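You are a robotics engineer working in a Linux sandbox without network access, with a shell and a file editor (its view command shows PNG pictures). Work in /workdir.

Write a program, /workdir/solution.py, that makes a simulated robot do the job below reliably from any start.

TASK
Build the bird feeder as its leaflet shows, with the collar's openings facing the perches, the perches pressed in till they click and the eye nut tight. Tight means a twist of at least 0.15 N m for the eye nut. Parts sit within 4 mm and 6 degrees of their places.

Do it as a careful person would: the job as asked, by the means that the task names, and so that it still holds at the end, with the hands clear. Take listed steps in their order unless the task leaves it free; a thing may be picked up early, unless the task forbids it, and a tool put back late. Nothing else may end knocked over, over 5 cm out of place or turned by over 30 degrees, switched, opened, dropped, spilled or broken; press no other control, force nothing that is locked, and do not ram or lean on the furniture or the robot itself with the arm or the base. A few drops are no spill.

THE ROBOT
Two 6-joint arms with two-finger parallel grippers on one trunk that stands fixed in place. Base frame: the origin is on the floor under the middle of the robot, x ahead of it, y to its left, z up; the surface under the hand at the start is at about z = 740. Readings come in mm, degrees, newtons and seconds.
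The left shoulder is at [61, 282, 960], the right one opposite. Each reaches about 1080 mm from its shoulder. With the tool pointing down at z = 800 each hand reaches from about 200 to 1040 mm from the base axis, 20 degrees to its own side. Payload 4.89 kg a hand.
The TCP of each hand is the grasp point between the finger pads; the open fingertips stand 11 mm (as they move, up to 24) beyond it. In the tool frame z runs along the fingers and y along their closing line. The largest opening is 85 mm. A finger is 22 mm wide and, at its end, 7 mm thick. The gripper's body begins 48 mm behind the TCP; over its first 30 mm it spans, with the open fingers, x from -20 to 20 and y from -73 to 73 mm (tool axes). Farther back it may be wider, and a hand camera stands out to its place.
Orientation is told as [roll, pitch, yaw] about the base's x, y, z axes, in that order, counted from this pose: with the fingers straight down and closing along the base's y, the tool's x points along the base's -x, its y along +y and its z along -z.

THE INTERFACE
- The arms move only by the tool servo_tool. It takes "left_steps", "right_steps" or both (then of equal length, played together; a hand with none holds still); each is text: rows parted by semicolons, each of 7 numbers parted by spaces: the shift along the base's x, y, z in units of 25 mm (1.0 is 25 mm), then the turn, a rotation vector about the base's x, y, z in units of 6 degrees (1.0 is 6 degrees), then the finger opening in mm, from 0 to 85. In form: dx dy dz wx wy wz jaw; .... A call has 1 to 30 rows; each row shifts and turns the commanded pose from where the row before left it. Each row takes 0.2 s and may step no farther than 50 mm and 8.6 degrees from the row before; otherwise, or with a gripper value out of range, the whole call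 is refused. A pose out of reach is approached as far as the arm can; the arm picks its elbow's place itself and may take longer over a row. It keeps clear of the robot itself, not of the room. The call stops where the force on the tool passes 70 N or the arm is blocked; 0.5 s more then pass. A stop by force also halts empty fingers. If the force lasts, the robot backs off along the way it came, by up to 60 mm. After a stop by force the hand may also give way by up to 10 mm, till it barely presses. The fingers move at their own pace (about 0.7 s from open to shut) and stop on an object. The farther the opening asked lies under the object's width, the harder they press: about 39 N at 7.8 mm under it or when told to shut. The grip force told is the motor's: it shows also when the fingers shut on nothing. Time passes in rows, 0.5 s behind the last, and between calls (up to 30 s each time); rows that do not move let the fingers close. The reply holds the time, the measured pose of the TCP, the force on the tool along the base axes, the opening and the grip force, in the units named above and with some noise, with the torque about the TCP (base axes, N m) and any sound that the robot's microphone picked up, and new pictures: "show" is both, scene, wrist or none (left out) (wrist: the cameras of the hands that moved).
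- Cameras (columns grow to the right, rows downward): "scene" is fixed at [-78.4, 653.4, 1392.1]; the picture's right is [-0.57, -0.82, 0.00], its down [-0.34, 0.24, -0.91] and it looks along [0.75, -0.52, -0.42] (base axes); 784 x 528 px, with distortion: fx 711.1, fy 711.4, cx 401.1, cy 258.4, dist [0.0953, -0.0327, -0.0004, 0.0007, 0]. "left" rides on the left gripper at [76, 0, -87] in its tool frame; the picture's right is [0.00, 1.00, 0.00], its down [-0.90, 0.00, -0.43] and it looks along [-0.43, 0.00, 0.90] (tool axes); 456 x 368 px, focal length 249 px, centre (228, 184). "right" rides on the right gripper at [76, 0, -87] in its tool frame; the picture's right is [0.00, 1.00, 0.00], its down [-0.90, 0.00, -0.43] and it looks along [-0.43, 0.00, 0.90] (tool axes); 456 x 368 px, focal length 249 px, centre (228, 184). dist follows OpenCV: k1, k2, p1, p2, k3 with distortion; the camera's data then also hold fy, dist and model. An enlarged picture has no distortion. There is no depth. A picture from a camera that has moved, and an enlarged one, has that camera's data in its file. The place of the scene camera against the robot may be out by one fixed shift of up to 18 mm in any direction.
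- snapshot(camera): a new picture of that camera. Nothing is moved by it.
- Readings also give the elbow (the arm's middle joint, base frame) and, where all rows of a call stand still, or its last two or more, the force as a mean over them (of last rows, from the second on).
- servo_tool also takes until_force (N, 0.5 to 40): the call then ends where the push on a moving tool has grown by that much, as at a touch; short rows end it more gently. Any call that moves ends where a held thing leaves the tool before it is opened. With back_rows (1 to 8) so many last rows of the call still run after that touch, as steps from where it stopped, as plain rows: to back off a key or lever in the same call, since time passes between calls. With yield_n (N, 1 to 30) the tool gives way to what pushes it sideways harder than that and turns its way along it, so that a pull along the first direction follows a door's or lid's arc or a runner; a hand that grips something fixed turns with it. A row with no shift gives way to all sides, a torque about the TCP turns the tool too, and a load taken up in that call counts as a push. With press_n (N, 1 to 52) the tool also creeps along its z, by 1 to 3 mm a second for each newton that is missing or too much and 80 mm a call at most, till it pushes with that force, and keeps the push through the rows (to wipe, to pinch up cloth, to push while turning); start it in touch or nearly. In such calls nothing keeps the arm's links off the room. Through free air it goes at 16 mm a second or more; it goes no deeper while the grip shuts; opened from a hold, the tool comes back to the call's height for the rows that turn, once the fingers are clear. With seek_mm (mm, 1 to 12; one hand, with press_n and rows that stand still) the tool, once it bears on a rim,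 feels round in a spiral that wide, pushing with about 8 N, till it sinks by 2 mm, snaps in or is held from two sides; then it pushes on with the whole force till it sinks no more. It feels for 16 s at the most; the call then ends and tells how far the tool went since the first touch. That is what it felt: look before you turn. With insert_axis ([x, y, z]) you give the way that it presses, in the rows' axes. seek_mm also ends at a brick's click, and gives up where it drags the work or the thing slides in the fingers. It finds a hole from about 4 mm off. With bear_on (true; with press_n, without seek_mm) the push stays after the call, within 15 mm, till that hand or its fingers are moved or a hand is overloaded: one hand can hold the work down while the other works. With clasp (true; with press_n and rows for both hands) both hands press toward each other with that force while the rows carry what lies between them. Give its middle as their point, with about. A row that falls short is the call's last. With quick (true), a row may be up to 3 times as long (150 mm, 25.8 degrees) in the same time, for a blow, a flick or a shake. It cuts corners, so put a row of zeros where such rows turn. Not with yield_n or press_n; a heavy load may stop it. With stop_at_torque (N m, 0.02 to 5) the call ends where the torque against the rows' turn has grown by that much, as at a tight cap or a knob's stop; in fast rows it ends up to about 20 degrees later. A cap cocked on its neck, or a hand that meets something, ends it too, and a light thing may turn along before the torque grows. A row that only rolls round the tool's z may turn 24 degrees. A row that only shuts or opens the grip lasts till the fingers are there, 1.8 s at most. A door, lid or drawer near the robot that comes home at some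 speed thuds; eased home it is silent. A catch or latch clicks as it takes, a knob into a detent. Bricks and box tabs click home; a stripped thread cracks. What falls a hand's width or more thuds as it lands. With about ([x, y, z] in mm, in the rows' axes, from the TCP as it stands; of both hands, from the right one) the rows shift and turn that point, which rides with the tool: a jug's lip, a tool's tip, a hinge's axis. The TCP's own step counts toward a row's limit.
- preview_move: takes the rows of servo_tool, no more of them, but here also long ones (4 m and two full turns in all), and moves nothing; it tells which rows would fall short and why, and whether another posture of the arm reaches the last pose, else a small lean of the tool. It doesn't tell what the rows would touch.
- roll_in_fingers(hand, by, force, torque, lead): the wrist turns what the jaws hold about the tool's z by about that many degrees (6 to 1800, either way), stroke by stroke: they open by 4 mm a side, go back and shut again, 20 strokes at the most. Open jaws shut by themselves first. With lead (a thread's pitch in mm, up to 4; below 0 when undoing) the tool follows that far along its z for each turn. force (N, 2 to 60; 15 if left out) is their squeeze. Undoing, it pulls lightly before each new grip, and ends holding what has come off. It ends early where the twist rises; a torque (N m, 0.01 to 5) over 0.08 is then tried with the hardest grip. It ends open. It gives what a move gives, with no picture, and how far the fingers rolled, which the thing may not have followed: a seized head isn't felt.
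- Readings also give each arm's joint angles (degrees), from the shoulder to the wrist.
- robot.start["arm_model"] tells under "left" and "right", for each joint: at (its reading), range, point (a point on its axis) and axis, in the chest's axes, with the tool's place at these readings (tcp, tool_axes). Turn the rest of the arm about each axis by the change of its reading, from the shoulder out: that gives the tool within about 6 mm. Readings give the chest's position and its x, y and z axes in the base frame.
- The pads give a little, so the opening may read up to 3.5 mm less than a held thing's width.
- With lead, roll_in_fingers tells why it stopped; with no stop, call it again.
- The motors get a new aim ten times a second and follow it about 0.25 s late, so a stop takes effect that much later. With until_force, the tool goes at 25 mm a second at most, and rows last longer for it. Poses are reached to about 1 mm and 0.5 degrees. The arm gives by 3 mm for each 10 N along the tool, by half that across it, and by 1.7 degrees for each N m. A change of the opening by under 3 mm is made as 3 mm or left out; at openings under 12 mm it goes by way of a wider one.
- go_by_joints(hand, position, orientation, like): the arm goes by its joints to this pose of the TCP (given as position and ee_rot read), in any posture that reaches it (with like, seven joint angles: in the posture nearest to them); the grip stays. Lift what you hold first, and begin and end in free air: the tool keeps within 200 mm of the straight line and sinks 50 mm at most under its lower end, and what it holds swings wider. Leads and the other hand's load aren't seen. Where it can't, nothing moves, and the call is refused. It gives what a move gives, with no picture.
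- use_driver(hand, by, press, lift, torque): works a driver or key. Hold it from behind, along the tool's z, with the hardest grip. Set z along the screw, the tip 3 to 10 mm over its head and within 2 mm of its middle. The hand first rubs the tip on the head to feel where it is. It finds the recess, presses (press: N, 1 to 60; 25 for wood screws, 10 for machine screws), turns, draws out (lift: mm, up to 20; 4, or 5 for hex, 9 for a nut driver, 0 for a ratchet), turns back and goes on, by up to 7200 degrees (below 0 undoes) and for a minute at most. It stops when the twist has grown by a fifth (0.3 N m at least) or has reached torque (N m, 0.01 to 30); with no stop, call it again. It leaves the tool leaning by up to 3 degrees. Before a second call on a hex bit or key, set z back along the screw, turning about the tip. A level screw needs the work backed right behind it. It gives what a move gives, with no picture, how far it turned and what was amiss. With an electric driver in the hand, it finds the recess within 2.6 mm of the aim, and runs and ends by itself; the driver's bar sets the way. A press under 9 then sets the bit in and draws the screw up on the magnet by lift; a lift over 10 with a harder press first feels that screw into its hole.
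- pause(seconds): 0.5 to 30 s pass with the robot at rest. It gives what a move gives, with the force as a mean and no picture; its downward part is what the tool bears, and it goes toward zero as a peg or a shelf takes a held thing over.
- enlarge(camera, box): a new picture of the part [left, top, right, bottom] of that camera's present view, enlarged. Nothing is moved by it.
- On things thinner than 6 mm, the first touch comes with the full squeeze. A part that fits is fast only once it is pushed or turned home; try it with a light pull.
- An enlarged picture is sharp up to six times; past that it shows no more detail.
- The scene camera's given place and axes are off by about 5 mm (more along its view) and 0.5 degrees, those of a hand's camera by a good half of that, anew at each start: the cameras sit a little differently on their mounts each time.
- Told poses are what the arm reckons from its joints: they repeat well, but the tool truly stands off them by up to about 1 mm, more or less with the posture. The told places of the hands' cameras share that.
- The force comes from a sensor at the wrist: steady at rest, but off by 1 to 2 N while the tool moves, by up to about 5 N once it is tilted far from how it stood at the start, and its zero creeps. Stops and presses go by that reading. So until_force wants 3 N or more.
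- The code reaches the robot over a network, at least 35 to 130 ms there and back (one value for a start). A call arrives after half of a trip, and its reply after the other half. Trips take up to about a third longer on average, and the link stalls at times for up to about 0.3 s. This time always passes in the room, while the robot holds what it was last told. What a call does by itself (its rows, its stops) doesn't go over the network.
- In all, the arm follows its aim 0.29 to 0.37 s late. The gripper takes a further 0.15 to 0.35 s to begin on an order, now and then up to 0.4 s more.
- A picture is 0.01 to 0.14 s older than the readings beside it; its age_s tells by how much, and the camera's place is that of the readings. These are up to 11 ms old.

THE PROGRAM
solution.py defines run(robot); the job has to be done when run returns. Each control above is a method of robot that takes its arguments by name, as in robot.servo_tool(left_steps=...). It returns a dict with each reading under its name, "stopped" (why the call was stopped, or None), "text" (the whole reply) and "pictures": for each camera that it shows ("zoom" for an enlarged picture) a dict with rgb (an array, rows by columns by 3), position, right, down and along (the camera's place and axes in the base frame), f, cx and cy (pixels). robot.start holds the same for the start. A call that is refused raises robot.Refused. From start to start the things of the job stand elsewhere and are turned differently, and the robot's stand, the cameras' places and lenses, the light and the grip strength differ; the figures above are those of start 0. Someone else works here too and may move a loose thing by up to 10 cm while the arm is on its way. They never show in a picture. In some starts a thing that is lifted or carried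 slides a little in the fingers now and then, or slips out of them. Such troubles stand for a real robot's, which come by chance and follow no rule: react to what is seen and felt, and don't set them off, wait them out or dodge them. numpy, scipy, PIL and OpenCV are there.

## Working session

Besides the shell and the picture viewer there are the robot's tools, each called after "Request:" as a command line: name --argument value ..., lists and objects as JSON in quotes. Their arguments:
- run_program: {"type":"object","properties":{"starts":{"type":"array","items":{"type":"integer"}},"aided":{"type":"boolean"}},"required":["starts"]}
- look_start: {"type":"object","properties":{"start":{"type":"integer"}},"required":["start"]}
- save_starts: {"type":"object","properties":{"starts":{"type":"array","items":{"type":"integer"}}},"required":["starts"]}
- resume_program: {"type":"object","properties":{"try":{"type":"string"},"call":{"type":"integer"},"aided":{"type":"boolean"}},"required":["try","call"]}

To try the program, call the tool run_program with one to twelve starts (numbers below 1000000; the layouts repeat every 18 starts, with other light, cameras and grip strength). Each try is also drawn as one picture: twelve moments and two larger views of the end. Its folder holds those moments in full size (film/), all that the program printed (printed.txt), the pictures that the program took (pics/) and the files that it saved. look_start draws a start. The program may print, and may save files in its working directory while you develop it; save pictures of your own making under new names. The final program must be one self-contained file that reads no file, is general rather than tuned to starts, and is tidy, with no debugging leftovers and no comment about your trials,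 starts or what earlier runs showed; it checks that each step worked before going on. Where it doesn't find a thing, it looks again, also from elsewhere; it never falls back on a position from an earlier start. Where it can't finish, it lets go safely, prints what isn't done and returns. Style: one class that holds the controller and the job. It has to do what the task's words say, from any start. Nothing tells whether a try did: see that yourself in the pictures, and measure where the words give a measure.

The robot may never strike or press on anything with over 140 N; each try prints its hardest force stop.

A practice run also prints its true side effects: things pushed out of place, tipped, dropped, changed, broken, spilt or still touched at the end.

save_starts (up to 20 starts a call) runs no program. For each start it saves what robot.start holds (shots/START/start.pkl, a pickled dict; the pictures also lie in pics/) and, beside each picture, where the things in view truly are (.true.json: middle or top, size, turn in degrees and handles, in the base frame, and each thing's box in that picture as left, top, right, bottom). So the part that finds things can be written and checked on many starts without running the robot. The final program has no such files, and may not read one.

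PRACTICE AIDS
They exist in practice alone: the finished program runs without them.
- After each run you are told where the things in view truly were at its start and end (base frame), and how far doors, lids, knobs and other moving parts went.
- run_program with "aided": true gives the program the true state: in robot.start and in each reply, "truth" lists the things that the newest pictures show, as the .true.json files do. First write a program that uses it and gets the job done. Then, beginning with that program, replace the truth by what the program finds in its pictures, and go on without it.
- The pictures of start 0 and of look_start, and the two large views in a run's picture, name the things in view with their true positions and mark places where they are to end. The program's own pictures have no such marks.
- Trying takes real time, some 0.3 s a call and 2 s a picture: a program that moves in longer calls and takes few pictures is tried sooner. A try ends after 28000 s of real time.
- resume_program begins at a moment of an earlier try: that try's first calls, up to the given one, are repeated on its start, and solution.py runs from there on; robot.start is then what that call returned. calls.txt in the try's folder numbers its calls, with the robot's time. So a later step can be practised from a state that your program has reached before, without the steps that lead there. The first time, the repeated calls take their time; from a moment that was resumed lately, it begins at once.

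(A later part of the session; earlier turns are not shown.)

```bash
cd /workdir; cat src/d_look.py
```

```text
    # ---- Looking

    def viewpoint(self, hand, point, distance, yaw, lean, name=None):
        """A free tool pose, near the wished yaw and lean, from which the camera sees a point."""
        arm, cloud = self.arms[hand], self.obstacles()
        others = self.obstacles(name) if name else np.empty((0, 3))
        others = others[others[:, 2] > point[2] + 10] - point
        yaw += self.sway + np.degrees(np.arctan2(*(point - arm.base)[1::-1])) / 2
        options = sorted((abs(turn - yaw) / 40 + abs(tilt - lean) / 20 + 2 * (far - 1), turn, tilt, far)
                         for turn in range(-120, 121, 15) for tilt in (0, 12, 25, 38)
                         for far in (1, 1.25, 1.6))
        best, least = None, np.inf
        for cost, turn, tilt, far in options:
            if cost > least:
                break
            tool = tool_pose((0, 0, 0), (0, -tilt, turn))
            ray = carry(tool, (-.2, 0, .98))
            tool[:3, 3] = point - ray * distance * far - carry(tool, arm.mount[:3, 3])
            reach, roll, _ = self.links(hand, tool)
            if reach < 4 or roll < 0 or self.clearances(hand, tool, 85, cloud).min() < 25:
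                continue
            in_sight = np.linalg.norm(np.cross(others, ray), axis=1) < 35
            cost += min(in_sight.sum() / 30, 2) + 10 / reach
            if cost < least:
                best, least = tool, cost
        if best is None:
            raise RuntimeError(f'the {hand} camera finds no place to look from')
        return best

    def look(self, hand, point, distance, yaw, lean, name=None):
        self.travel(hand, self.viewpoint(hand, point, distance, yaw, lean, name), 85)

    def survey(self, yaw=0):
        """Looks over the whole table for the parts that are loose and for what else stands there."""
        views = []
        for hand, x, y in (('left', 760, 280), ('left', 950, 280), ('left', 760, 0),
                           ('right', 950, 0), ('right', 950, -300), ('right', 760, -300)):
            self.look(hand, np.array([x, y, self.table]), 390, yaw, 12 * (x > 900))
            views.append(self.picture(hand))
        ground = np.dstack([self.cells, np.full(self.room.shape, self.table)])
        bare = np.max([self.sample(view.colours['wood'] * view.open, self.project(view, ground))
                       for view in views], axis=0) > .6
        bare = cv2.morphologyEx(bare.astype(np.uint8), cv2.MORPH_OPEN, np.ones((3, 3)))
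        top = cv2.morphologyEx(bare, cv2.MORPH_CLOSE, np.ones((19, 19)))
        self.room = top.astype(float)
        names = ['dish'] * (not self.mounted) + [name for name in ORDER if name not in self.mounted]
        self.places = {name: place for name, place in self.places.items() if name == 'dish'}
        for name in names + names:
            place = self.search(name, views)
            if place is not None:
                self.places[name] = self.alike(name, place)
        if all(name in self.places for name in PERCHES):
            self.places.update(zip(PERCHES, sorted(map(self.places.get, PERCHES), key=upright)))
        for view in views:
            self.hide(view, self.things())
        seen = np.max([self.sample(view.open, self.project(view, ground)) for view in views], axis=0)
        foreign = cv2.morphologyEx(((seen > .9) & (bare == 0)).astype(np.uint8), cv2.MORPH_OPEN,
                                   np.ones((2, 2)))
        self.room = 10 * cv2.distanceTransform(top & (1 - foreign), cv2.DIST_L2, 5)
        depth = 10 * cv2.distanceTransform(foreign, cv2.DIST_L2, 5)
        behind = (depth > 0) & (depth < 110) & (np.cumsum(bare, axis=0) > 5)
        behind &= np.indices(behind.shape).sum(0) % 2 == 0
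        self.clutter = np.c_[self.cells[behind], self.table + 2 * depth[behind]]
        self.find_block()

    def alike(self, name, place):
        """Keeps the dish's yaw, which its outline does not show."""
        if name == 'dish' and name in self.places:
            return pose(place[:3, 3], (0, 0, yaw_of(self.places[name])))
        return place

    def find_block(self):
        """Notes where the block is, while both perches stand in it."""
        perches = [self.places.get(name) for name in PERCHES]
        if all(place is not None and upright(place) for place in perches):
            first, second = (place[:3, 3] for place in perches)
            yaw = np.degrees(np.arctan2(*(second - first)[1::-1]))
            place = pose((*(first + second)[:2] / 2, self.table + 16), (0, 0, yaw))
            self.block = carry(place, np.mgrid[-65:66:10, -25:26:10, :1].reshape(3, -1).T)

    def spot(self, hand, name):
        """Brings the places of a part and of its neighbours up to date from one picture."""
        view, found = self.picture(hand), False
        loose = self.things().keys() - self.mounted.keys()
        for other in sorted(loose, key=lambda other: (other != name, other)):
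            part, place = part_of(other), self.places[other]
            covered = other == 'dish' and 'tube' in self.mounted
            if other != name and (covered or self.showing(view, part, place) < .99):
                continue
            score, shifted = self.match(view, part, place, 6)
            if score < .6 or other == name != 'dish':
                better = self.search(other, [view], place[:3, 3])
                if better is not None and self.match(view, part, better, 1)[0] > score + .03:
                    self.places[other] = shifted = self.alike(other, better)
                    score = .6
            if other == name and score > .35:
                self.places[name], found = shifted, True
        self.find_block()
        return found

    def close_up(self, hand, name, place, margin=0):
        """An enlarged picture of a part, without what other parts hide of it."""
        corners = carry(place, part_of(name).corners)
        view = self.picture(hand, np.vstack([corners + shift for shift in (
            *margin * np.eye(3), *-margin * np.eye(3))]))
        eye = self.camera(view)[:3, 3]

        def distance(other, there):
            return np.linalg.norm(carry(there, part_of(other).middle) - eye)

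        self.hide(view, {other: there for other, there in self.things().items()
                         if other not in (name, 'dish')
                         and (name == 'dish' or distance(other, there) < distance(name, place))})
        return view

    def find(self, hand, name, yaw=0, lean=0):
        """Brings a hand's camera over a part, looking elsewhere if it is not where it was."""
        part = part_of(name)
        for turn in (0, 45, -45, 0):
            if name not in self.places:
                self.survey(turn)
            if name in self.places:
                self.look(hand, carry(self.places[name], part.middle), 190 + 1.5 * part.radius,
                          yaw + turn, lean, name)
                if self.spot(hand, name):
                    return
                if turn:
                    self.survey(turn)
        raise RuntimeError(f'the {name} is not to be seen')

    def fit_resting(self, views, name, place, slack=1):
        """Fits a part that rests on the table, starting from about where it is."""
        part = part_of(name)
        rest, place = nearest_rest(part.rests, place), self.settled(name, place)
        spread = ((6, 6, 1.5, 12 * part.flat + .1, 2, 8) if rest[0] % 180
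                  else (6, 6, slack, .1 * slack, .1 * slack, 8 * part.flat + .05))
        pivot = pose(carry(place, part.middle), (0, 0, heading_of(place, rest)))
        return self.fit(views, part, place, spread, pivot)

    def fit_dish(self, view, slack=1):
        """Fits the dish to a picture: first its rim, then its yaw by the sockets."""
        dish, place = PARTS['dish'], self.settled('dish', self.places['dish'])
        place, agreeing = max((self.fit_resting([view], 'dish', start, slack)
                               for start in (place, self.match(view, dish, place, 15)[1])),
                              key=lambda option: option[1])
        if 'perch 2' in self.mounted:
            return place, agreeing
        return self.fit([view], dish, self.socket_yaw(view, place),
                        (1, 1, slack, .1 * slack, .1 * slack, 1), widths=(1.5, 1.2, .8, .6))

    def measure(self, hand, name):
        """Finds the exact pose of a loose part, with the hand that is to use it."""
        part = part_of(name)
        if name == 'dish' and self.mounted:
            self.look(hand, self.places[name][:3, 3], 300, 0, 38 if 'top' in self.mounted else 12)
            self.follow_dish(hand)
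            return
        self.find(hand, name, *(-40, 25) * (name == 'collar'))
        views = [self.close_up(hand, name, self.places[name])]
        place, agreeing = (self.fit_dish(views[0]) if name == 'dish'
                           else self.fit_resting(views, name, self.places[name]))
        fallen = name in self.fallen or not (upright(place) or name == 'nut')
        if (name == 'collar' or part.flat) and not fallen:
            self.look(hand, carry(place, part.middle), 190 + 1.5 * part.radius, 40, 25, name)
            views.append(self.close_up(hand, name, place))
            place, agreeing = self.fit_resting(views, name, place)
        if name != 'dish' and (fallen or agreeing < .55):
            views, place, agreeing = self.examine(hand, name)
        if agreeing < .45:
            if name != 'dish':
                del self.places[name]
            raise RuntimeError(f'the {name} does not look as expected')
        self.places[name] = place
        if name == 'collar' and upright(place) and self.at_rest(name, place):
            self.places[name] = self.arch_yaw(views, place)

    def examine(self, hand, name):
        """Views and fits a part that may have fallen in any way, also onto other things."""
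        part, place, views = part_of(name), self.places[name], []
        for yaw, lean in ((0, 0), (-50, 25), (50, 25)):
            self.look(hand, carry(place, part.middle), 210 + part.radius, yaw, lean, name)
            views.append(self.close_up(hand, name, place, 25))
        place, agreeing = self.fit_anyhow(views, part, place)
        if name == 'tube' and place[2, 2] < .5 * place[0, 2]:
            place = turned(part, place)
        if self.at_rest(name, place):
            flat, share = self.fit_resting(views, name, place)
            if share > agreeing - .05:
                return views, flat, share
        return views, place, agreeing

    def dish_before(self, view):
        """The dish's pose before a camera whose seat on its hand is not known yet."""
        arm, options = self.arms[view.hand], []
        for depth in (8, -8, 0):
            arm.correction = pose((0, 0, depth))
            place, agreeing = self.fit_dish(view, 6)
            options.append((agreeing, inverse(self.camera(view)) @ place))
        return max(options, key=lambda option: option[0])[1]

    def calibrate(self, hand):
        """Finds from views of the dish how a camera sits on its hand."""
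        views, singly = [], []
        self.arms[hand].correction = pose()
        self.find(hand, 'dish', -55)
        for distance, yaw, lean in ((205, -35, 38), (205, 35, 38), (400, 55, 0), (0, 0, 0)):
            views.append(self.close_up(hand, 'dish', self.places['dish'], 3))
            singly.append(self.dish_before(views[-1]))
            place = self.places['dish'] = self.camera(views[-1]) @ singly[-1]
            if distance:
                self.look(hand, place[:3, 3], distance, yaw, lean, 'dish')
        for slack in (9, .02):
            level = pose((*place[:2, 3], self.table), (0, 0, yaw_of(place)))
            place, agreeing = self.fit(views, PARTS['dish'], level, (9, 9, slack, .1, .1, 5),
                                       widths=[.8] * 4, singly=singly)
            if agreeing < .7 or np.abs(self.arms[hand].correction[:3, 3]).max() > 18:
                raise RuntimeError('the views of the dish do not agree')
            if abs(place[2, 3] - self.table) > 8:
                self.table = place[2, 3]
        self.places['dish'] = place

    def follow_dish(self, hand):
        """Measures the dish again from where the hand is."""
        load = self.arms[hand].load
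        view = self.close_up(hand, 'dish', self.places['dish'])
        if load:
            self.hide(view, {load.name: view.tool @ load.grip})
        place, agreeing = self.fit_dish(view, .7)
        if agreeing < .55:
            self.spot(hand, 'dish')
            raise RuntimeError('the dish is not where it was')
        self.places['dish'] = place

    def follow_load(self, hand):
        """Allows for the held part having slid in the fingers; tells by how much."""
        load, tool = self.arms[hand].load, self.measured(hand)
        part, place = part_of(load.name), tool @ load.grip
        pads = pose(carry(tool, (0, 0, fingertip(load.width) - 8)), (0, 0, yaw_of(tool)))
        slides = [pads @ pose(turn=(0, tilt, 0)) @ inverse(pads) @ raised(place, -sag)
                  for sag in range(0, 28 if part.height > 38 else 15, 7)
                  for tilt in (0,) + (-10, 10, -20, 20) * (load.name not in PERCHES)]
        view = self.picture(hand, np.vstack([carry(slid, part.corners) for slid in slides]))
        steady = self.fit([view], part, place, (.3, .3, .3, .2, .4, .2), pads, (2, 1.2, .8))[1]
        if steady > .75:
            return 0
        spread = (.3, .2, 4, .2, .1 if load.name in PERCHES else 4, .2)
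        expected, seen, agreeing = len(self.contour(view, part, place, True)[0]) + 1, place, 0
        for slid in slides:
            slid, share = self.fit([view], part, slid, spread, pads)
            share *= min(len(self.contour(view, part, slid, True)[0]) / (.9 * expected), 1)
            if share > agreeing:
                seen, agreeing = slid, share
        if agreeing < max(steady + .15, .55):
            if steady < .3:
                raise RuntimeError(f'the {load.name} is not where it should be in the fingers')
            return 0
        load.grip = inverse(tool) @ seen
        return np.linalg.norm(carry(seen, part.corners) - carry(place, part.corners), axis=1).max()

    def inspect(self, hand, name):
        """Measures how a part sits in the feeder."""
        part, views = part_of(name), []
        for yaw in (-40, 40):
            self.look(hand, carry(self.things()[name], part.middle), 220 + part.radius, yaw, 25, name)
            if not views or name != 'nut':
                self.follow_dish(hand)
            views.append(self.close_up(hand, name, self.things()[name]))
        place = self.things()[name]
        place, agreeing = max(
            (self.fit(views, part, raised(place, height) @ pose(turn=(0, 0, yaw)),
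                      (2, 2, 4, 1, 1, 8 if part.flat else .1))
             for height in (0, 7, -7) for yaw in range(0, 180 if part.flat else 1, 30)),
            key=lambda option: option[1])
        off = (inverse(self.places['dish']) @ place)[:2, 3]
        if agreeing < .4 or abs(np.hypot(*off) - SOCKET_OFFSET * (name in PERCHES)) > 6:
            del self.mounted[name]
            self.places[name] = self.settled(name, place)
            raise RuntimeError(f'the {name} is not in its place')
        if name == 'collar':
            place = self.arch_yaw(views, place)
        elif name in PERCHES:
            turn = wrapped(np.degrees(np.arctan2(off[1], off[0])), 180)
            self.places['dish'] = self.places['dish'] @ pose(turn=(0, 0, turn))
        self.mounted[name] = inverse(self.places['dish']) @ place
        self.places.pop(name, None)
```

```bash
cd /workdir; cat src/e_plan.py
```

```text
    # ---- Planning

    def at_rest(self, name, place):
        """Whether a part rests on the table, or stands in the block, in one of its usual ways."""
        part = part_of(name)
        rest, lowest = nearest_rest(part.rests, place), carry(place, part.surface)[:, 2].min()
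        return (abs(tilt_of(place) - rest[0]) < 8 and abs(lowest - self.table - rest[2]) < 5
                and not (part.flat and abs(place[2, 1]) > .14))

    def upright_grasps(self, name, place):
        """The ways to take an upright part."""
        part = part_of(name)
        floor = NUT_HOME + 1.5 if name == 'dish' and 'roof' in self.mounted else part.floor
        opening = self.letting_go(name, part.width) if name in self.mounted else part.width + 24
        yaws = yaw_of(place) + np.array([90, -90]) if part.flat else np.arange(-150, 151, 15)
        for yaw, (rank, lean) in itertools.product(yaws, enumerate(part.leans)):
            point = (0, 0, floor + part.depth * cosine(lean) + 11 * sine(abs(lean)))
            tool = tool_pose(carry(place, point), (0, -lean, wrapped(yaw)))
            yield SimpleNamespace(
                cost=.4 * rank, point=point, width=part.width, opening=opening,
                tool=tool @ pose((0, 0, part.depth - fingertip(part.width))))

    def fallen_grasps(self, name, place):
        """The ways to take a part that lies on its side or stands on its head."""
        part, lying = part_of(name), place[2, 2] > -.97
        lowest = carry(place, part.surface)[:, 2].min()
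        ground = lowest + .5 if lowest > self.table + 3 else self.table
        yaws = bearing_of(place[:, 2]) + np.array([0, 180]) if lying else np.arange(-90, 91, 30)
        if part.flat:
            yaws = bearing_of(place[:, 1]) + np.array([90, -90])
        spins = (0, 20, -20) if lying and not part.flat else (0,)
        fits = [(24, 0), (11, 0)]
        if name in self.fallen:
            fits += itertools.product((15, 6), (.35, .7, 1))
        for (rank, (point, turn, width)), yaw, lean, spin, (play, shallow) in itertools.product(
                enumerate(part.pinches), yaws, FALLEN_LEANS, spins, fits):
            middle = carry(place, point)
            headroom = middle[2] - ground - 1.8 - 11 * sine(abs(lean))
            depth = np.clip(headroom / cosine(lean), 5, 9)
            higher = max(depth * cosine(lean) - headroom, 0)
            higher += shallow * max(depth * cosine(lean) + 11 * sine(abs(lean)) - higher, 0)
            tool = tool_pose((0, 0, 0), (0, -lean, wrapped(yaw + turn)))
            tool = pose(middle + (0, 0, higher), spin * place[:3, 2]) @ tool
            yield SimpleNamespace(
                cost=min(rank, 2) + abs(spin) / 20 + 24 / play - 1 + higher / 3 + 3 * shallow,
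                point=point, width=width, opening=width + play,
                tool=tool @ pose((0, 0, depth - fingertip(width))))

    def holding(self, name, grip, goal):
        """The tool pose that holds a part at a goal. On the table it may be left to tip upright."""
        part, tool = part_of(name), goal @ inverse(grip)
        if not (part.flat or upright(goal)):
            tool = min((goal @ pose(turn=(0, 0, side - bearing_of(grip[1]))) @ inverse(grip)
                        for side in (90, -90)), key=lambda tool: tool[2, 2])
        up = tool[2, :3]
        lean = np.degrees(np.arctan2(-up[0], -up[2]))
        allowed = np.clip(lean, -48, 44)
        if abs(up[1]) > .45:
            return None
        if lean == allowed:
            return tool
        if abs(lean - allowed) > part.tips or goal[2, 3] > self.table + 1:
            return None
        tool = tool_pose((0, 0, 0), (0, -allowed, yaw_of(tool)))
        place = tool @ grip
        tool[:3, 3] = goal[:3, 3] - (*place[:2, 3], carry(place, part.corners)[:, 2].min())
        lowest = carry(tool, [(x, 0, fingertip(25)) for x in (-11, 11)])[:, 2].min()
        return raised(tool, max(self.table + 1.5 - lowest, 0))

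    def plan(self, name, place, goals, hands=HANDS):
        """The easiest way to take a part from a pose to one of the goals, or None.

        A goal is a cost, a pose of the part and the height from which it is lowered there.
        """
        if not goals:
            return None
        cloud, top = self.obstacles(name), carry(place, part_of(name).surface)[:, 2].max()
        picks, best, known, graze = [], None, {}, 1.6 * (name in self.fallen)
        grasps = self.upright_grasps if upright(place) else self.fallen_grasps
        for grasp, hand in itertools.product(grasps(name, place), hands):
            tips = carry(grasp.tool, [(x, 0, fingertip(grasp.width)) for x in (-11, 11)])
            pick = SimpleNamespace(**vars(grasp), hand=hand, rise=top + 12 - tips[:, 2].min())
            pick.opening = min(pick.opening, 85)
            pick.cost += (self.strain(hand, pick.tool, pick.opening, cloud, pick.rise, graze)
                          + 10 * abs(pick.tool[:3, 1] @ place[:3, 2]) * upright(place))
            if pick.cost < np.inf and (upright(place) or self.clearances(
                    hand, pick.tool, pick.width, cloud)[0] > -1 - graze):
                pick.cost += sum(3 for tool in self.missed
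                                 if np.abs((pick.tool - tool) * (30, 30, 30, 1)).max() < 4)
                picks.append(pick)
        for pick in sorted(picks, key=lambda pick: pick.cost):
            grip, opening = inverse(pick.tool) @ place, self.letting_go(name, pick.width)
            for extra, goal, drop in goals:
                if pick.cost + extra >= (best.cost if best else np.inf):
                    continue
                there = self.holding(name, grip, goal)
                if there is None or (name == 'nut' and drop > 25 and there[2, 2] > -.99):
                    continue
                key = (pick.hand, opening, *np.round(np.r_[there[:3, 3] / 2, angles_of(there)]))
                if key not in known:
                    known[key] = self.strain(pick.hand, there, opening, cloud, drop)
                cost = pick.cost + extra + known[key] + abs(yaw_of(there) - yaw_of(pick.tool)) / 150
                if cost < (best.cost if best else np.inf):
                    best = SimpleNamespace(**{**vars(pick), 'cost': cost}, goal=goal, drop=drop,
                                           final=True)
        return best

    @staticmethod
    def letting_go(name, width):
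        """The opening with which a part is let go."""
        return width + (8 if name in PERCHES else 14)

    def seats(self, name):
        """The goals that are a part's place in the feeder."""
        part, dish = part_of(name), self.places['dish']
        drop = part.entry - part.seat + (25 if part.entry == ROD_TIP else 35)
        places = [dish @ pose((0, 0, part.seat))]
        if name in PERCHES:
            taken = [seat[0, 3] for other, seat in self.mounted.items() if other in PERCHES]
            places = [places[0] @ pose((x, 0, 0)) for x in (SOCKET_OFFSET, -SOCKET_OFFSET)
                      if not any(x * other > 0 for other in taken)]
        yaws = yaw_of(dish) + np.array([0, 180]) if part.keyed else np.arange(-180, 180, 15)
        return [(0, pose(place[:3, 3], (0, 0, yaw)), drop) for place in places for yaw in yaws]

    def mounting(self, name, place, hands=HANDS):
        """The easiest way to take a part from a pose straight to its place in the feeder."""
        if not self.at_rest(name, place) or not (upright(place) or name in PERCHES):
            return None
        if name == 'nut':
            hands = [hand for hand in hands if self.screwing_room(hand, self.places['dish']) > 8]
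        return self.plan(name, place, self.seats(name), hands)

    def screwing_room(self, hand, dish):
        """The reach that an arm has to spare with its tool upright over the rod."""
        return self.links(hand, tool_pose(carry(dish, (0, 0, ROD_TIP + 60)), (0, 0, 0)))[0]

    def free_spots(self, name):
        """Points of the table for a part, each with its room and its distance from the edges."""
        part = part_of(name)
        free = self.room > part.radius + 25
        spots, cloud = self.cells[free], self.obstacles(name)[::3, :2]
        room = np.array([np.linalg.norm(cloud - spot, axis=1).min() for spot in spots]) - part.radius
        return np.c_[spots, np.full(len(spots), self.table)], room, self.room[free]

    def better_spots(self, name, shun=None):
        """Some spots of the table near a part that are free and easy to reach, the best first."""
        spots, room, inside = self.free_spots(name)
        users = [hand for hand in HANDS
                 if name != 'nut' or self.screwing_room(hand, self.places['dish']) > 8] or HANDS
        distances = np.array([np.linalg.norm(spots - self.arms[hand].base, axis=1)
                              for hand in users])
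        costs = (np.linalg.norm(spots - self.places[name][:3, 3], axis=1) / 250
                 + 40 / np.clip(room, 1, 90) + np.maximum(140 - inside, 0) / 45
                 + np.maximum(distances.min(0) - 790, 0) / 40
                 + np.maximum(distances.max(0) - 870, 0) / 80)
        if shun is not None:
            room[np.linalg.norm(spots - shun, axis=1) < 170] = 0
        chosen = []
        for index in np.argsort(costs):
            if room[index] > 25 and len(chosen) < 8 and all(
                    np.linalg.norm(spots[index] - spot) > 50 for spot in chosen):
                chosen.append(spots[index])
        return chosen

    def staging(self, name, shun=None):
        """A way to stand a part where it is easier to take, or else to lay it down turned."""
        part, place, spots = part_of(name), self.places[name], self.better_spots(name, shun)
        holes = self.holes if upright(place) or self.at_rest(name, place) else []
        for spot in holes if name in PERCHES else spots:
            ways = [self.mounting(name, pose(spot, (0, 0, yaw)))
                    for yaw in range(0, 180 if part.keyed or part.flat else 1, 30)]
            goals = [(way.cost * (len(ways) > 1), pose(spot, (0, 0, yaw)), 25)
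                     for yaw in range(0, 360, 15 if upright(place) else 30)
                     if (way := ways[yaw // 30 % len(ways)])]
            if way := self.plan(name, place, goals):
                return way
        return None if upright(place) else self.laying(name, spots)

    def laying(self, name, spots):
        """A way to lay a fallen part down at one of some spots, best with its top to the robot."""
        part, place = part_of(name), self.places[name]
        rest = nearest_rest([rest for rest in part.rests if rest[0] % 180] or [(90, 0, 0)], place)
        heading, middle, goals = heading_of(place, rest), carry(place, part.middle), []
        for (rank, spot), yaw in itertools.product(enumerate(spots), range(0, 360, 15)):
            cost, far = rank / 2 + abs(yaw - 180) / 30, np.linalg.norm(spot - middle) > 80
            if abs(yaw - 180) <= 60 and (far or abs(wrapped(yaw - heading)) > 20
                                         or not self.at_rest(name, place)):
                goals.append((cost, self.resting(part, rest, yaw, spot), 25))
            if far and yaw % 30 == 0:
                goal = pose(spot, (0, 0, yaw - heading)) @ pose(-middle) @ place
                lowest = carry(goal, part.surface)[:, 2].min()
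                goals.append((cost + 8, raised(goal, self.table + 4 - lowest), 25))
        return self.plan(name, place, goals)

    def next_move(self, name):
        """The way to a part's place in the feeder, or first to a better place on the table."""
        way = self.mounting(name, self.places[name])
        if not (way and way.cost < 9):
            other = self.staging(name)
            if other and not (way and way.cost < other.cost):
                other.final = False
                return other
        return way

    def can_finish(self, dish, easily=True):
        """Goes through the job in thought: whether it can be done with the dish at a pose."""
        if max(self.screwing_room(hand, dish) for hand in HANDS) < (20 if easily else 10):
            return False
        known = self.places, self.mounted
        self.places, self.mounted = {**self.places, 'dish': dish}, dict(self.mounted)
        try:
            for name in [name for name in ORDER if name in known[0] and name not in known[1]]:
                place = self.places[name]
                if not (self.at_rest(name, place) and (upright(place) or name == 'nut')):
                    del self.places[name]
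                    continue
                for _ in range(3):
                    way = self.next_move(name)
                    if not way or (easily and way.cost > 8):
                        return False
                    self.places[name] = way.goal
                    if way.final:
                        break
                self.mounted[name] = inverse(dish) @ self.places.pop(name)
            return True
        finally:
            self.places, self.mounted = known

    def dish_goal(self):
        """The nearest free pose of the dish in which the arms can finish the feeder, or None."""
        dish = self.places['dish']
        turns = (0,) if 'perch 2' in self.mounted else (0, -25, 25, -55, 55, 90)
        options = sorted(
            ((np.linalg.norm(spot - dish[:3, 3]) / 40 + abs(turn) / 30 + 10 / room, turn, spot)
             for spot, room, _ in zip(*self.free_spots('dish')) for turn in turns
             if room > 12 and max(self.screwing_room(hand, pose(spot)) for hand in HANDS) > 26),
            key=lambda option: option[0])
        tried = []
        for _, turn, spot in options:
            if len(tried) < 16 and not any(
                    turn == other and np.linalg.norm(spot - there) < 35 for other, there in tried):
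                tried.append((turn, spot))
                goal = pose(spot, (0, 0, yaw_of(dish) + turn))
                if self.plan('dish', dish, [(0, goal, 15)]) and self.can_finish(goal):
                    return goal
        if tried and max(self.screwing_room(hand, dish) for hand in HANDS) < 10:
            return pose(tried[0][1], (0, 0, yaw_of(dish)))
        return None
```

```bash
cd /workdir; cat src/f_job.py
```

```text
    # ---- Handling

    def take(self, name, way):
        """Grips a part that has just been measured."""
        hand, part, place = way.hand, part_of(name), self.things()[name]
        self.travel(hand, raised(way.tool, way.rise), way.opening)
        view = self.close_up(hand, name, place)
        seen, agreeing = self.fit([view], part, place, (3, 3, .5, .2, .2, 2))
        shift = carry(inverse(self.camera(view)), [seen[:3, 3], place[:3, 3]]).T @ (1, -1)
        if agreeing < .25 or np.linalg.norm(shift * (1, 1, .5)) > 4:
            raise RuntimeError(f'the {name} is not where it was')
        self.missed.append(way.tool)
        if not self.glide(hand, way.tool, 5, 1, until_force=7):
            if np.linalg.norm((self.measured(hand) - way.tool)[:3, 3]) > 3:
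                raise RuntimeError(f'the fingers met something on the way to the {name}')
        self.shut(hand, name, way.width)
        self.missed.pop()
        grip = inverse(self.measured(hand)) @ place
        grip[1, 3] -= carry(grip, way.point)[1]
        self.arms[hand].load = SimpleNamespace(name=name, grip=grip, width=self.gap(hand),
                                               origin=place)

    def shut(self, hand, name, width):
        self.arms[hand].jaw = 0
        self.servo(hand, [np.zeros(6)] * 8)
        if not width - min(4.5, width / 2) < self.gap(hand) < width + 3:
            raise RuntimeError(f'the fingers did not get hold of the {name}')

    def lift(self, name, way):
        """Takes a part off the table and makes sure that it has come along."""
        self.take(name, way)
        place = self.places[name]
        standing = upright(place) and self.at_rest(name, place)
        if standing and name in PERCHES:
            self.holes = [np.r_[place[:2, 3], self.table + PARTS['perch'].rests[0][2]]]
        self.move(way.hand, raised(self.arms[way.hand].aim, 8 if name == 'dish' else 18), 6)
        if name != 'dish' and self.follow_load(way.hand) > 4 and standing:
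            self.lower(way.hand, way.tool)
            self.let_go(way.hand)
            raise RuntimeError(f'the {name} slid in the fingers')

    def lower(self, hand, tool, beyond=3):
        """Lowers the tool to a pose till it touches; tells how far above the pose it stayed."""
        arm = self.arms[hand]
        free = self.measured(hand)[2, 3] - tool[2, 3] < 14 or self.glide(
            hand, raised(tool, 6), 4, until_force=6)
        if free:
            self.glide(hand, raised(tool, -beyond), 1.5, 1, until_force=4)
        self.check_hold(hand)
        arm.aim[:3, 3] = self.measured(hand)[:3, 3]
        return arm.aim[2, 3] - tool[2, 3]

    def let_go(self, hand):
        """Opens the fingers and lifts them clear of what they held."""
        arm = self.arms[hand]
        load, arm.load = arm.load, None
        top = carry(arm.aim @ load.grip, part_of(load.name).surface)[:, 2].max()
        self.set_jaw(hand, self.letting_go(load.name, load.width))
        self.move(hand, raised(arm.aim, max(top + 40 - arm.aim[2, 3], 30)), 15)

    def set_down(self, hand, goal, drop):
        """Sets the held part down on the table, or stands a perch in the block."""
        load = self.arms[hand].load
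        tool = self.holding(load.name, load.grip, goal)
        if tool is None:
            raise RuntimeError(f'the {load.name} has turned too far in the fingers')
        self.travel(hand, raised(tool, drop))
        if load.name in PERCHES and upright(goal):
            self.feel_in(hand, goal, 14)
        else:
            self.lower(hand, tool, 6)
        place = self.measured(hand) @ load.grip
        self.places[load.name] = self.settled(load.name, place)
        self.mounted.pop(load.name, None)
        self.let_go(hand)

    def put_aside(self, hand):
        """Sets the held part down as it is, on a free spot near where it came from."""
        arm = self.arms[hand]
        load, cloud = arm.load, self.obstacles()
        part, (spots, room, _) = part_of(load.name), self.free_spots(load.name)
        costs = np.linalg.norm(spots - load.origin[:3, 3], axis=1) + 3000 / np.clip(room, 1, 60)
        for spot, there in itertools.product(spots[np.argsort(costs)[:120]],
                                             (load.origin, arm.aim @ load.grip)):
            goal = pose(spot - there[:3, 3]) @ there
            goal = raised(goal, self.table - carry(goal, part.surface)[:, 2].min())
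            tool = self.holding(load.name, load.grip, goal)
            if tool is not None and self.strain(hand, tool, load.width + 14, cloud, 40) < np.inf:
                return self.set_down(hand, goal, 40)
        self.lower(hand, raised(arm.aim, self.table - arm.aim[2, 3]))
        return self.let_go(hand)

    def insert(self, name, way):
        """Brings the held part to its place in the feeder; tells whether it went all the way."""
        hand, part = way.hand, part_of(name)
        seat = inverse(self.places['dish']) @ way.goal
        above = raised(way.goal @ inverse(self.arms[hand].load.grip), way.drop)
        try:
            self.travel(hand, above)
        finally:
            if np.linalg.norm((self.measured(hand) - above)[:2, 3]) < 50:
                self.mounted[name] = seat
        slid = self.follow_load(hand)
        self.follow_dish(hand)
        goal, load = self.places['dish'] @ seat, self.arms[hand].load
        if slid and self.strain(hand, goal @ inverse(load.grip), load.width, self.obstacles(),
                                way.drop) == np.inf:
            raise RuntimeError(f'the {name} slid too far in the fingers')
        return self.feel_in(hand, goal, part.entry - part.seat + 4)

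    def feel_in(self, hand, goal, height):
        """Lowers the held part to a goal from a height, feeling for the way where it is stopped."""
        arm = self.arms[hand]
        name, grip = arm.load.name, arm.load.grip
        tool = pose(goal[:3, 3], (0, 0, yaw_of(goal))) @ inverse(grip)
        if np.linalg.norm(turn_of(tool @ inverse(arm.aim))) < 1.2:
            tool[:3, :3] = arm.aim[:3, :3]
        self.move(hand, raised(tool, height + 2), 10)
        tool[:3, 3] = goal[:3, 3] - self.measured(hand)[:3, :3] @ grip[:3, 3]
        self.move(hand, raised(tool, height), 10)
        engaged = 8 if name == 'tube' else part_of(name).entry - part_of(name).seat - 4
        aim, least = tool, np.inf
        while (short := self.lower(hand, aim)) > 1.5:
            if short < least - 5:
                tool, least = aim, short
                probes = list(carry(pose(turn=(0, 0, yaw_of(tool))), PROBES))
                probes = probes[:6] if short < engaged else probes
            if not probes and short < engaged:
                return False
            if not probes:
                raise RuntimeError(f'the {name} does not go in')
            aim = pose(probes.pop(0)) @ tool
            self.move(hand, raised(arm.aim, 4), 4, 0)
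            self.move(hand, raised(aim, arm.aim[2, 3] - aim[2, 3]), 4)
        return True

    def click_home(self, name):
        """Presses on the middle of a perch with the edge of the shut fingertips till it clicks."""
        place = self.things()[name]
        bar, cloud = carry(place, (0, 0, 36)), self.obstacles(name)
        options = []
        for hand, turn, lean in itertools.product(HANDS, (90, -90), (8, 18, 30, 38)):
            for side in (1, -1):
                tool = tool_pose(bar, (0, -side * lean, wrapped(yaw_of(place) + turn)))
                tool = tool @ pose((-10 * side, 0, -fingertip(0)))
                options.append((self.strain(hand, tool, 0, cloud, 20) + lean / 20, hand, tool))
        cost, hand, tool = min(options, key=lambda option: option[0])
        if cost == np.inf:
            raise RuntimeError(f'the {name} cannot be pressed')
        self.travel(hand, raised(tool, 13), 0)
        if abs(self.lower(hand, tool, 5)) > 4.5:
            raise RuntimeError(f'the fingers missed the {name}')
        for _ in range(35):
            if self.clicks or self.force(hand)[2] > 56 or self.measured(hand)[2, 3] < tool[2, 3] - 8:
                break
            self.glide(hand, raised(self.arms[hand].aim, -1.5), 1.5, 2)
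        self.move(hand, raised(tool, 25), 10)
        if not self.clicks:
            raise RuntimeError(f'the {name} does not click')

    def twist(self, hand):
        return self.reading[hand + '_wrist_torque'][2]

    def screw(self, hand):
        """Turns the nut down by half turns, pressing so that the feeder does not turn along."""
        arm, idle = self.arms[hand], self.twist(hand)
        last = np.degrees(np.arctan2(*(self.places['dish'][:3, 3] - arm.base)[1::-1])) - 125
        for _ in range(24):
            if yaw_of(arm.aim) < last + 30:
                load, arm.load = arm.load, None
                self.set_jaw(hand, 42)
                self.move(hand, tool_pose(arm.aim[:3, 3] + (0, 0, 1), (0, 0, yaw_of(arm.aim) + 180)))
                self.shut(hand, 'nut', PARTS['nut'].width)
                arm.load = load
            angle = min(yaw_of(arm.aim) - last, 180)
            count = int(angle / 7.5) + 1
            free = self.servo(hand, [(0, 0, 0, 0, 0, -angle / count)] * count, press_n=8,
                              stop_at_torque=.12)
            self.tight = not free and self.tighten(hand, idle)
            arm.aim = self.measured(hand)
            if self.tight:
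                return

    def tighten(self, hand, idle):
        """Turns on in small steps, pressing ever harder; tells whether the twist is reached."""
        for press in range(12, 25):
            self.servo(hand, [(0, 0, 0, 0, 0, -1)] * 3 + [np.zeros(6)] * 2, press_n=press)
            if self.twist(hand) - idle > 2 * TIGHT:
                break
        return self.twist(hand) - idle > 1.5 * TIGHT

    # ---- The job

    def persist(self, step, *arguments, tries=4):
        """Runs a step again, after clearing the hands, as long as something gets in its way."""
        for attempt in range(tries):
            self.sway = (0, 0, 25, -25, 45, -45)[attempt % 6]
            try:
                if attempt:
                    self.clear_hands()
                return step(*arguments)
            except Exception as trouble:
                self.report(trouble)
            if self.reading['time_s'] > TIME_LIMIT:
                break
        raise RuntimeError('giving up')

    def report(self, trouble):
        print(f'Trouble: {trouble}.')
        self.troubled = True

    def clear_hands(self):
        """Puts down what a hand holds and lifts the fingers clear."""
        for hand, arm in self.arms.items():
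            if arm.load:
                self.put_aside(hand)
            if arm.aim[2, 3] < self.table + 260:
                self.set_jaw(hand, max(arm.jaw, self.gap(hand) + 8))
                self.glide(hand, self.within_reach(
                    hand, raised(arm.aim, self.table + 260 - arm.aim[2, 3])), 20)

    def nearest(self, name):
        """The hand that is nearest to a part."""
        if name not in self.things():
            self.survey()
        if name not in self.things():
            raise RuntimeError(f'the {name} is not to be seen')
        point = self.things()[name][:3, 3]
        return min(HANDS, key=lambda hand: np.linalg.norm(point - self.arms[hand].base))

    def decide(self, name, planner):
        """Plans a move of a part, and plans it again once the hand has had a close look."""
        nearest = self.nearest(name)
        way, measured = planner(name), []
        while (hand := way.hand if way else nearest) not in measured:
            self.measure(hand, name)
            way, measured = planner(name), measured + [hand]
        return way

    def place_dish(self):
        """Moves the dish till the arms can finish the feeder; tells whether it was moved."""
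        self.troubled, moved = False, False
        while self.dish_moves < 6 and not self.can_finish(self.places['dish'], not self.mounted):
            self.dish_moves += 1
            goal = self.dish_goal()
            way = goal is not None and self.decide(
                'dish', lambda name: self.plan(name, self.places[name], [(0, goal, 15)]))
            if not way:
                break
            self.lift('dish', way)
            self.set_down(way.hand, goal, way.drop)
            self.measure(way.hand, 'dish')
            moved = True
        return moved

    def make_room(self, name):
        """Moves a neighbour away that keeps the hands from a part; tells whether there was one."""
        point = self.places[name][:3, 3]
        for other in [other for other in ORDER if other != name and other in self.places]:
            if other in self.mounted or np.linalg.norm(self.places[other][:3, 3] - point) > 170:
                continue
            place = self.places.pop(other)
            helps, self.places[other] = self.next_move(name), place
            if helps and (way := self.decide(other, lambda other: self.staging(other, point))):
                self.lift(other, way)
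                self.set_down(way.hand, way.goal, way.drop)
                return True
        return False

    def fetch(self, name):
        """Takes a part so that it can be fitted, by way of the table if it needs a new grip."""
        for _ in range(6):
            way = self.decide(name, self.next_move)
            if not way and not (self.make_room(name) or self.place_dish()):
                break
            if not way or (self.troubled and self.place_dish()):
                continue
            self.lift(name, way)
            if way.final:
                return way
            self.set_down(way.hand, way.goal, way.drop)
        raise RuntimeError(f'the arms find no way to fit the {name}')

    def sits(self, name):
        """Whether a part was seen to sit as it should."""
        seat = self.mounted[name]
        if name == 'nut':
            return self.tight and seat[2, 3] < NUT_HOME + 3
        return (seat[2, 3] < part_of(name).seat + 2.5
                and (not part_of(name).keyed or abs(wrapped(yaw_of(seat), 180)) < 2.5))

    def set_right(self, hand, name):
        """Grips a part in the feeder again, and seats it or screws it on."""
        part, dish, place = part_of(name), self.places['dish'], self.things()[name]
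        yaw = yaw_of(place) - part.keyed * wrapped(yaw_of(self.mounted[name]), 180)
        goal = pose((*place[:2, 3], dish[2, 3] + part.seat), (0, 0, yaw))
        way = self.plan(name, place, [(0, goal, 30)], [hand])
        if not way:
            hand = other_hand(hand)
            self.inspect(hand, name)
            way = self.plan(name, self.things()[name], [(0, goal, 30)], [hand])
        if not way:
            raise RuntimeError(f'the {name} cannot be set right')
        self.take(name, way)
        if name == 'nut':
            self.screw(hand)
        else:
            self.feel_in(hand, goal, max(place[2, 3] - goal[2, 3], 0) + .5)
        self.release(hand)

    def release(self, hand):
        """Leaves the held part in the feeder."""
        load = self.arms[hand].load
        seat = inverse(self.places['dish']) @ self.measured(hand) @ load.grip
        self.mounted[load.name] = pose(seat[:3, 3], (0, 0, yaw_of(seat)))
        self.places.pop(load.name, None)
        self.let_go(hand)

    def mount(self, name):
        """Fits a part, and sets it right till it is felt or seen to sit as it should."""
        if self.troubled:
            self.measure(self.nearest('dish'), 'dish')
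        part = part_of(name)
        if name in self.mounted:
            hand = self.nearest(name)
        else:
            way = self.fetch(name)
            hand, self.clicks, self.tight = way.hand, 0, False
            seated = self.insert(name, way)
            if name == 'nut':
                self.screw(hand)
            self.release(hand)
            if seated and not (part.keyed or part.flat):
                return
        for attempt in range(5):
            self.inspect(hand, name)
            if self.sits(name) or (self.clicks and attempt > 1):
                break
            self.set_right(hand, name)
        else:
            raise RuntimeError(f'the {name} does not sit as it should')
        if name in PERCHES and not self.clicks:
            self.click_home(name)

    def build(self):
        left = list(ORDER)
        try:
            self.persist(self.survey)
            for hand in HANDS:
                self.persist(self.calibrate, hand)
            self.persist(lambda: self.measure(self.nearest('nut'), 'nut'))
            self.persist(self.place_dish)
            for name in ORDER:
                self.persist(self.mount, name, tries=10)
                left.remove(name)
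                print(f'Fitted the {name}.')
        except RuntimeError:
            print('Not done:', ', '.join(left))
        try:
            self.clear_hands()
            for hand in HANDS:
                self.park(hand)
        except RuntimeError as trouble:
            self.report(trouble)


def run(robot):
    FeederBuilder(robot).build()
```

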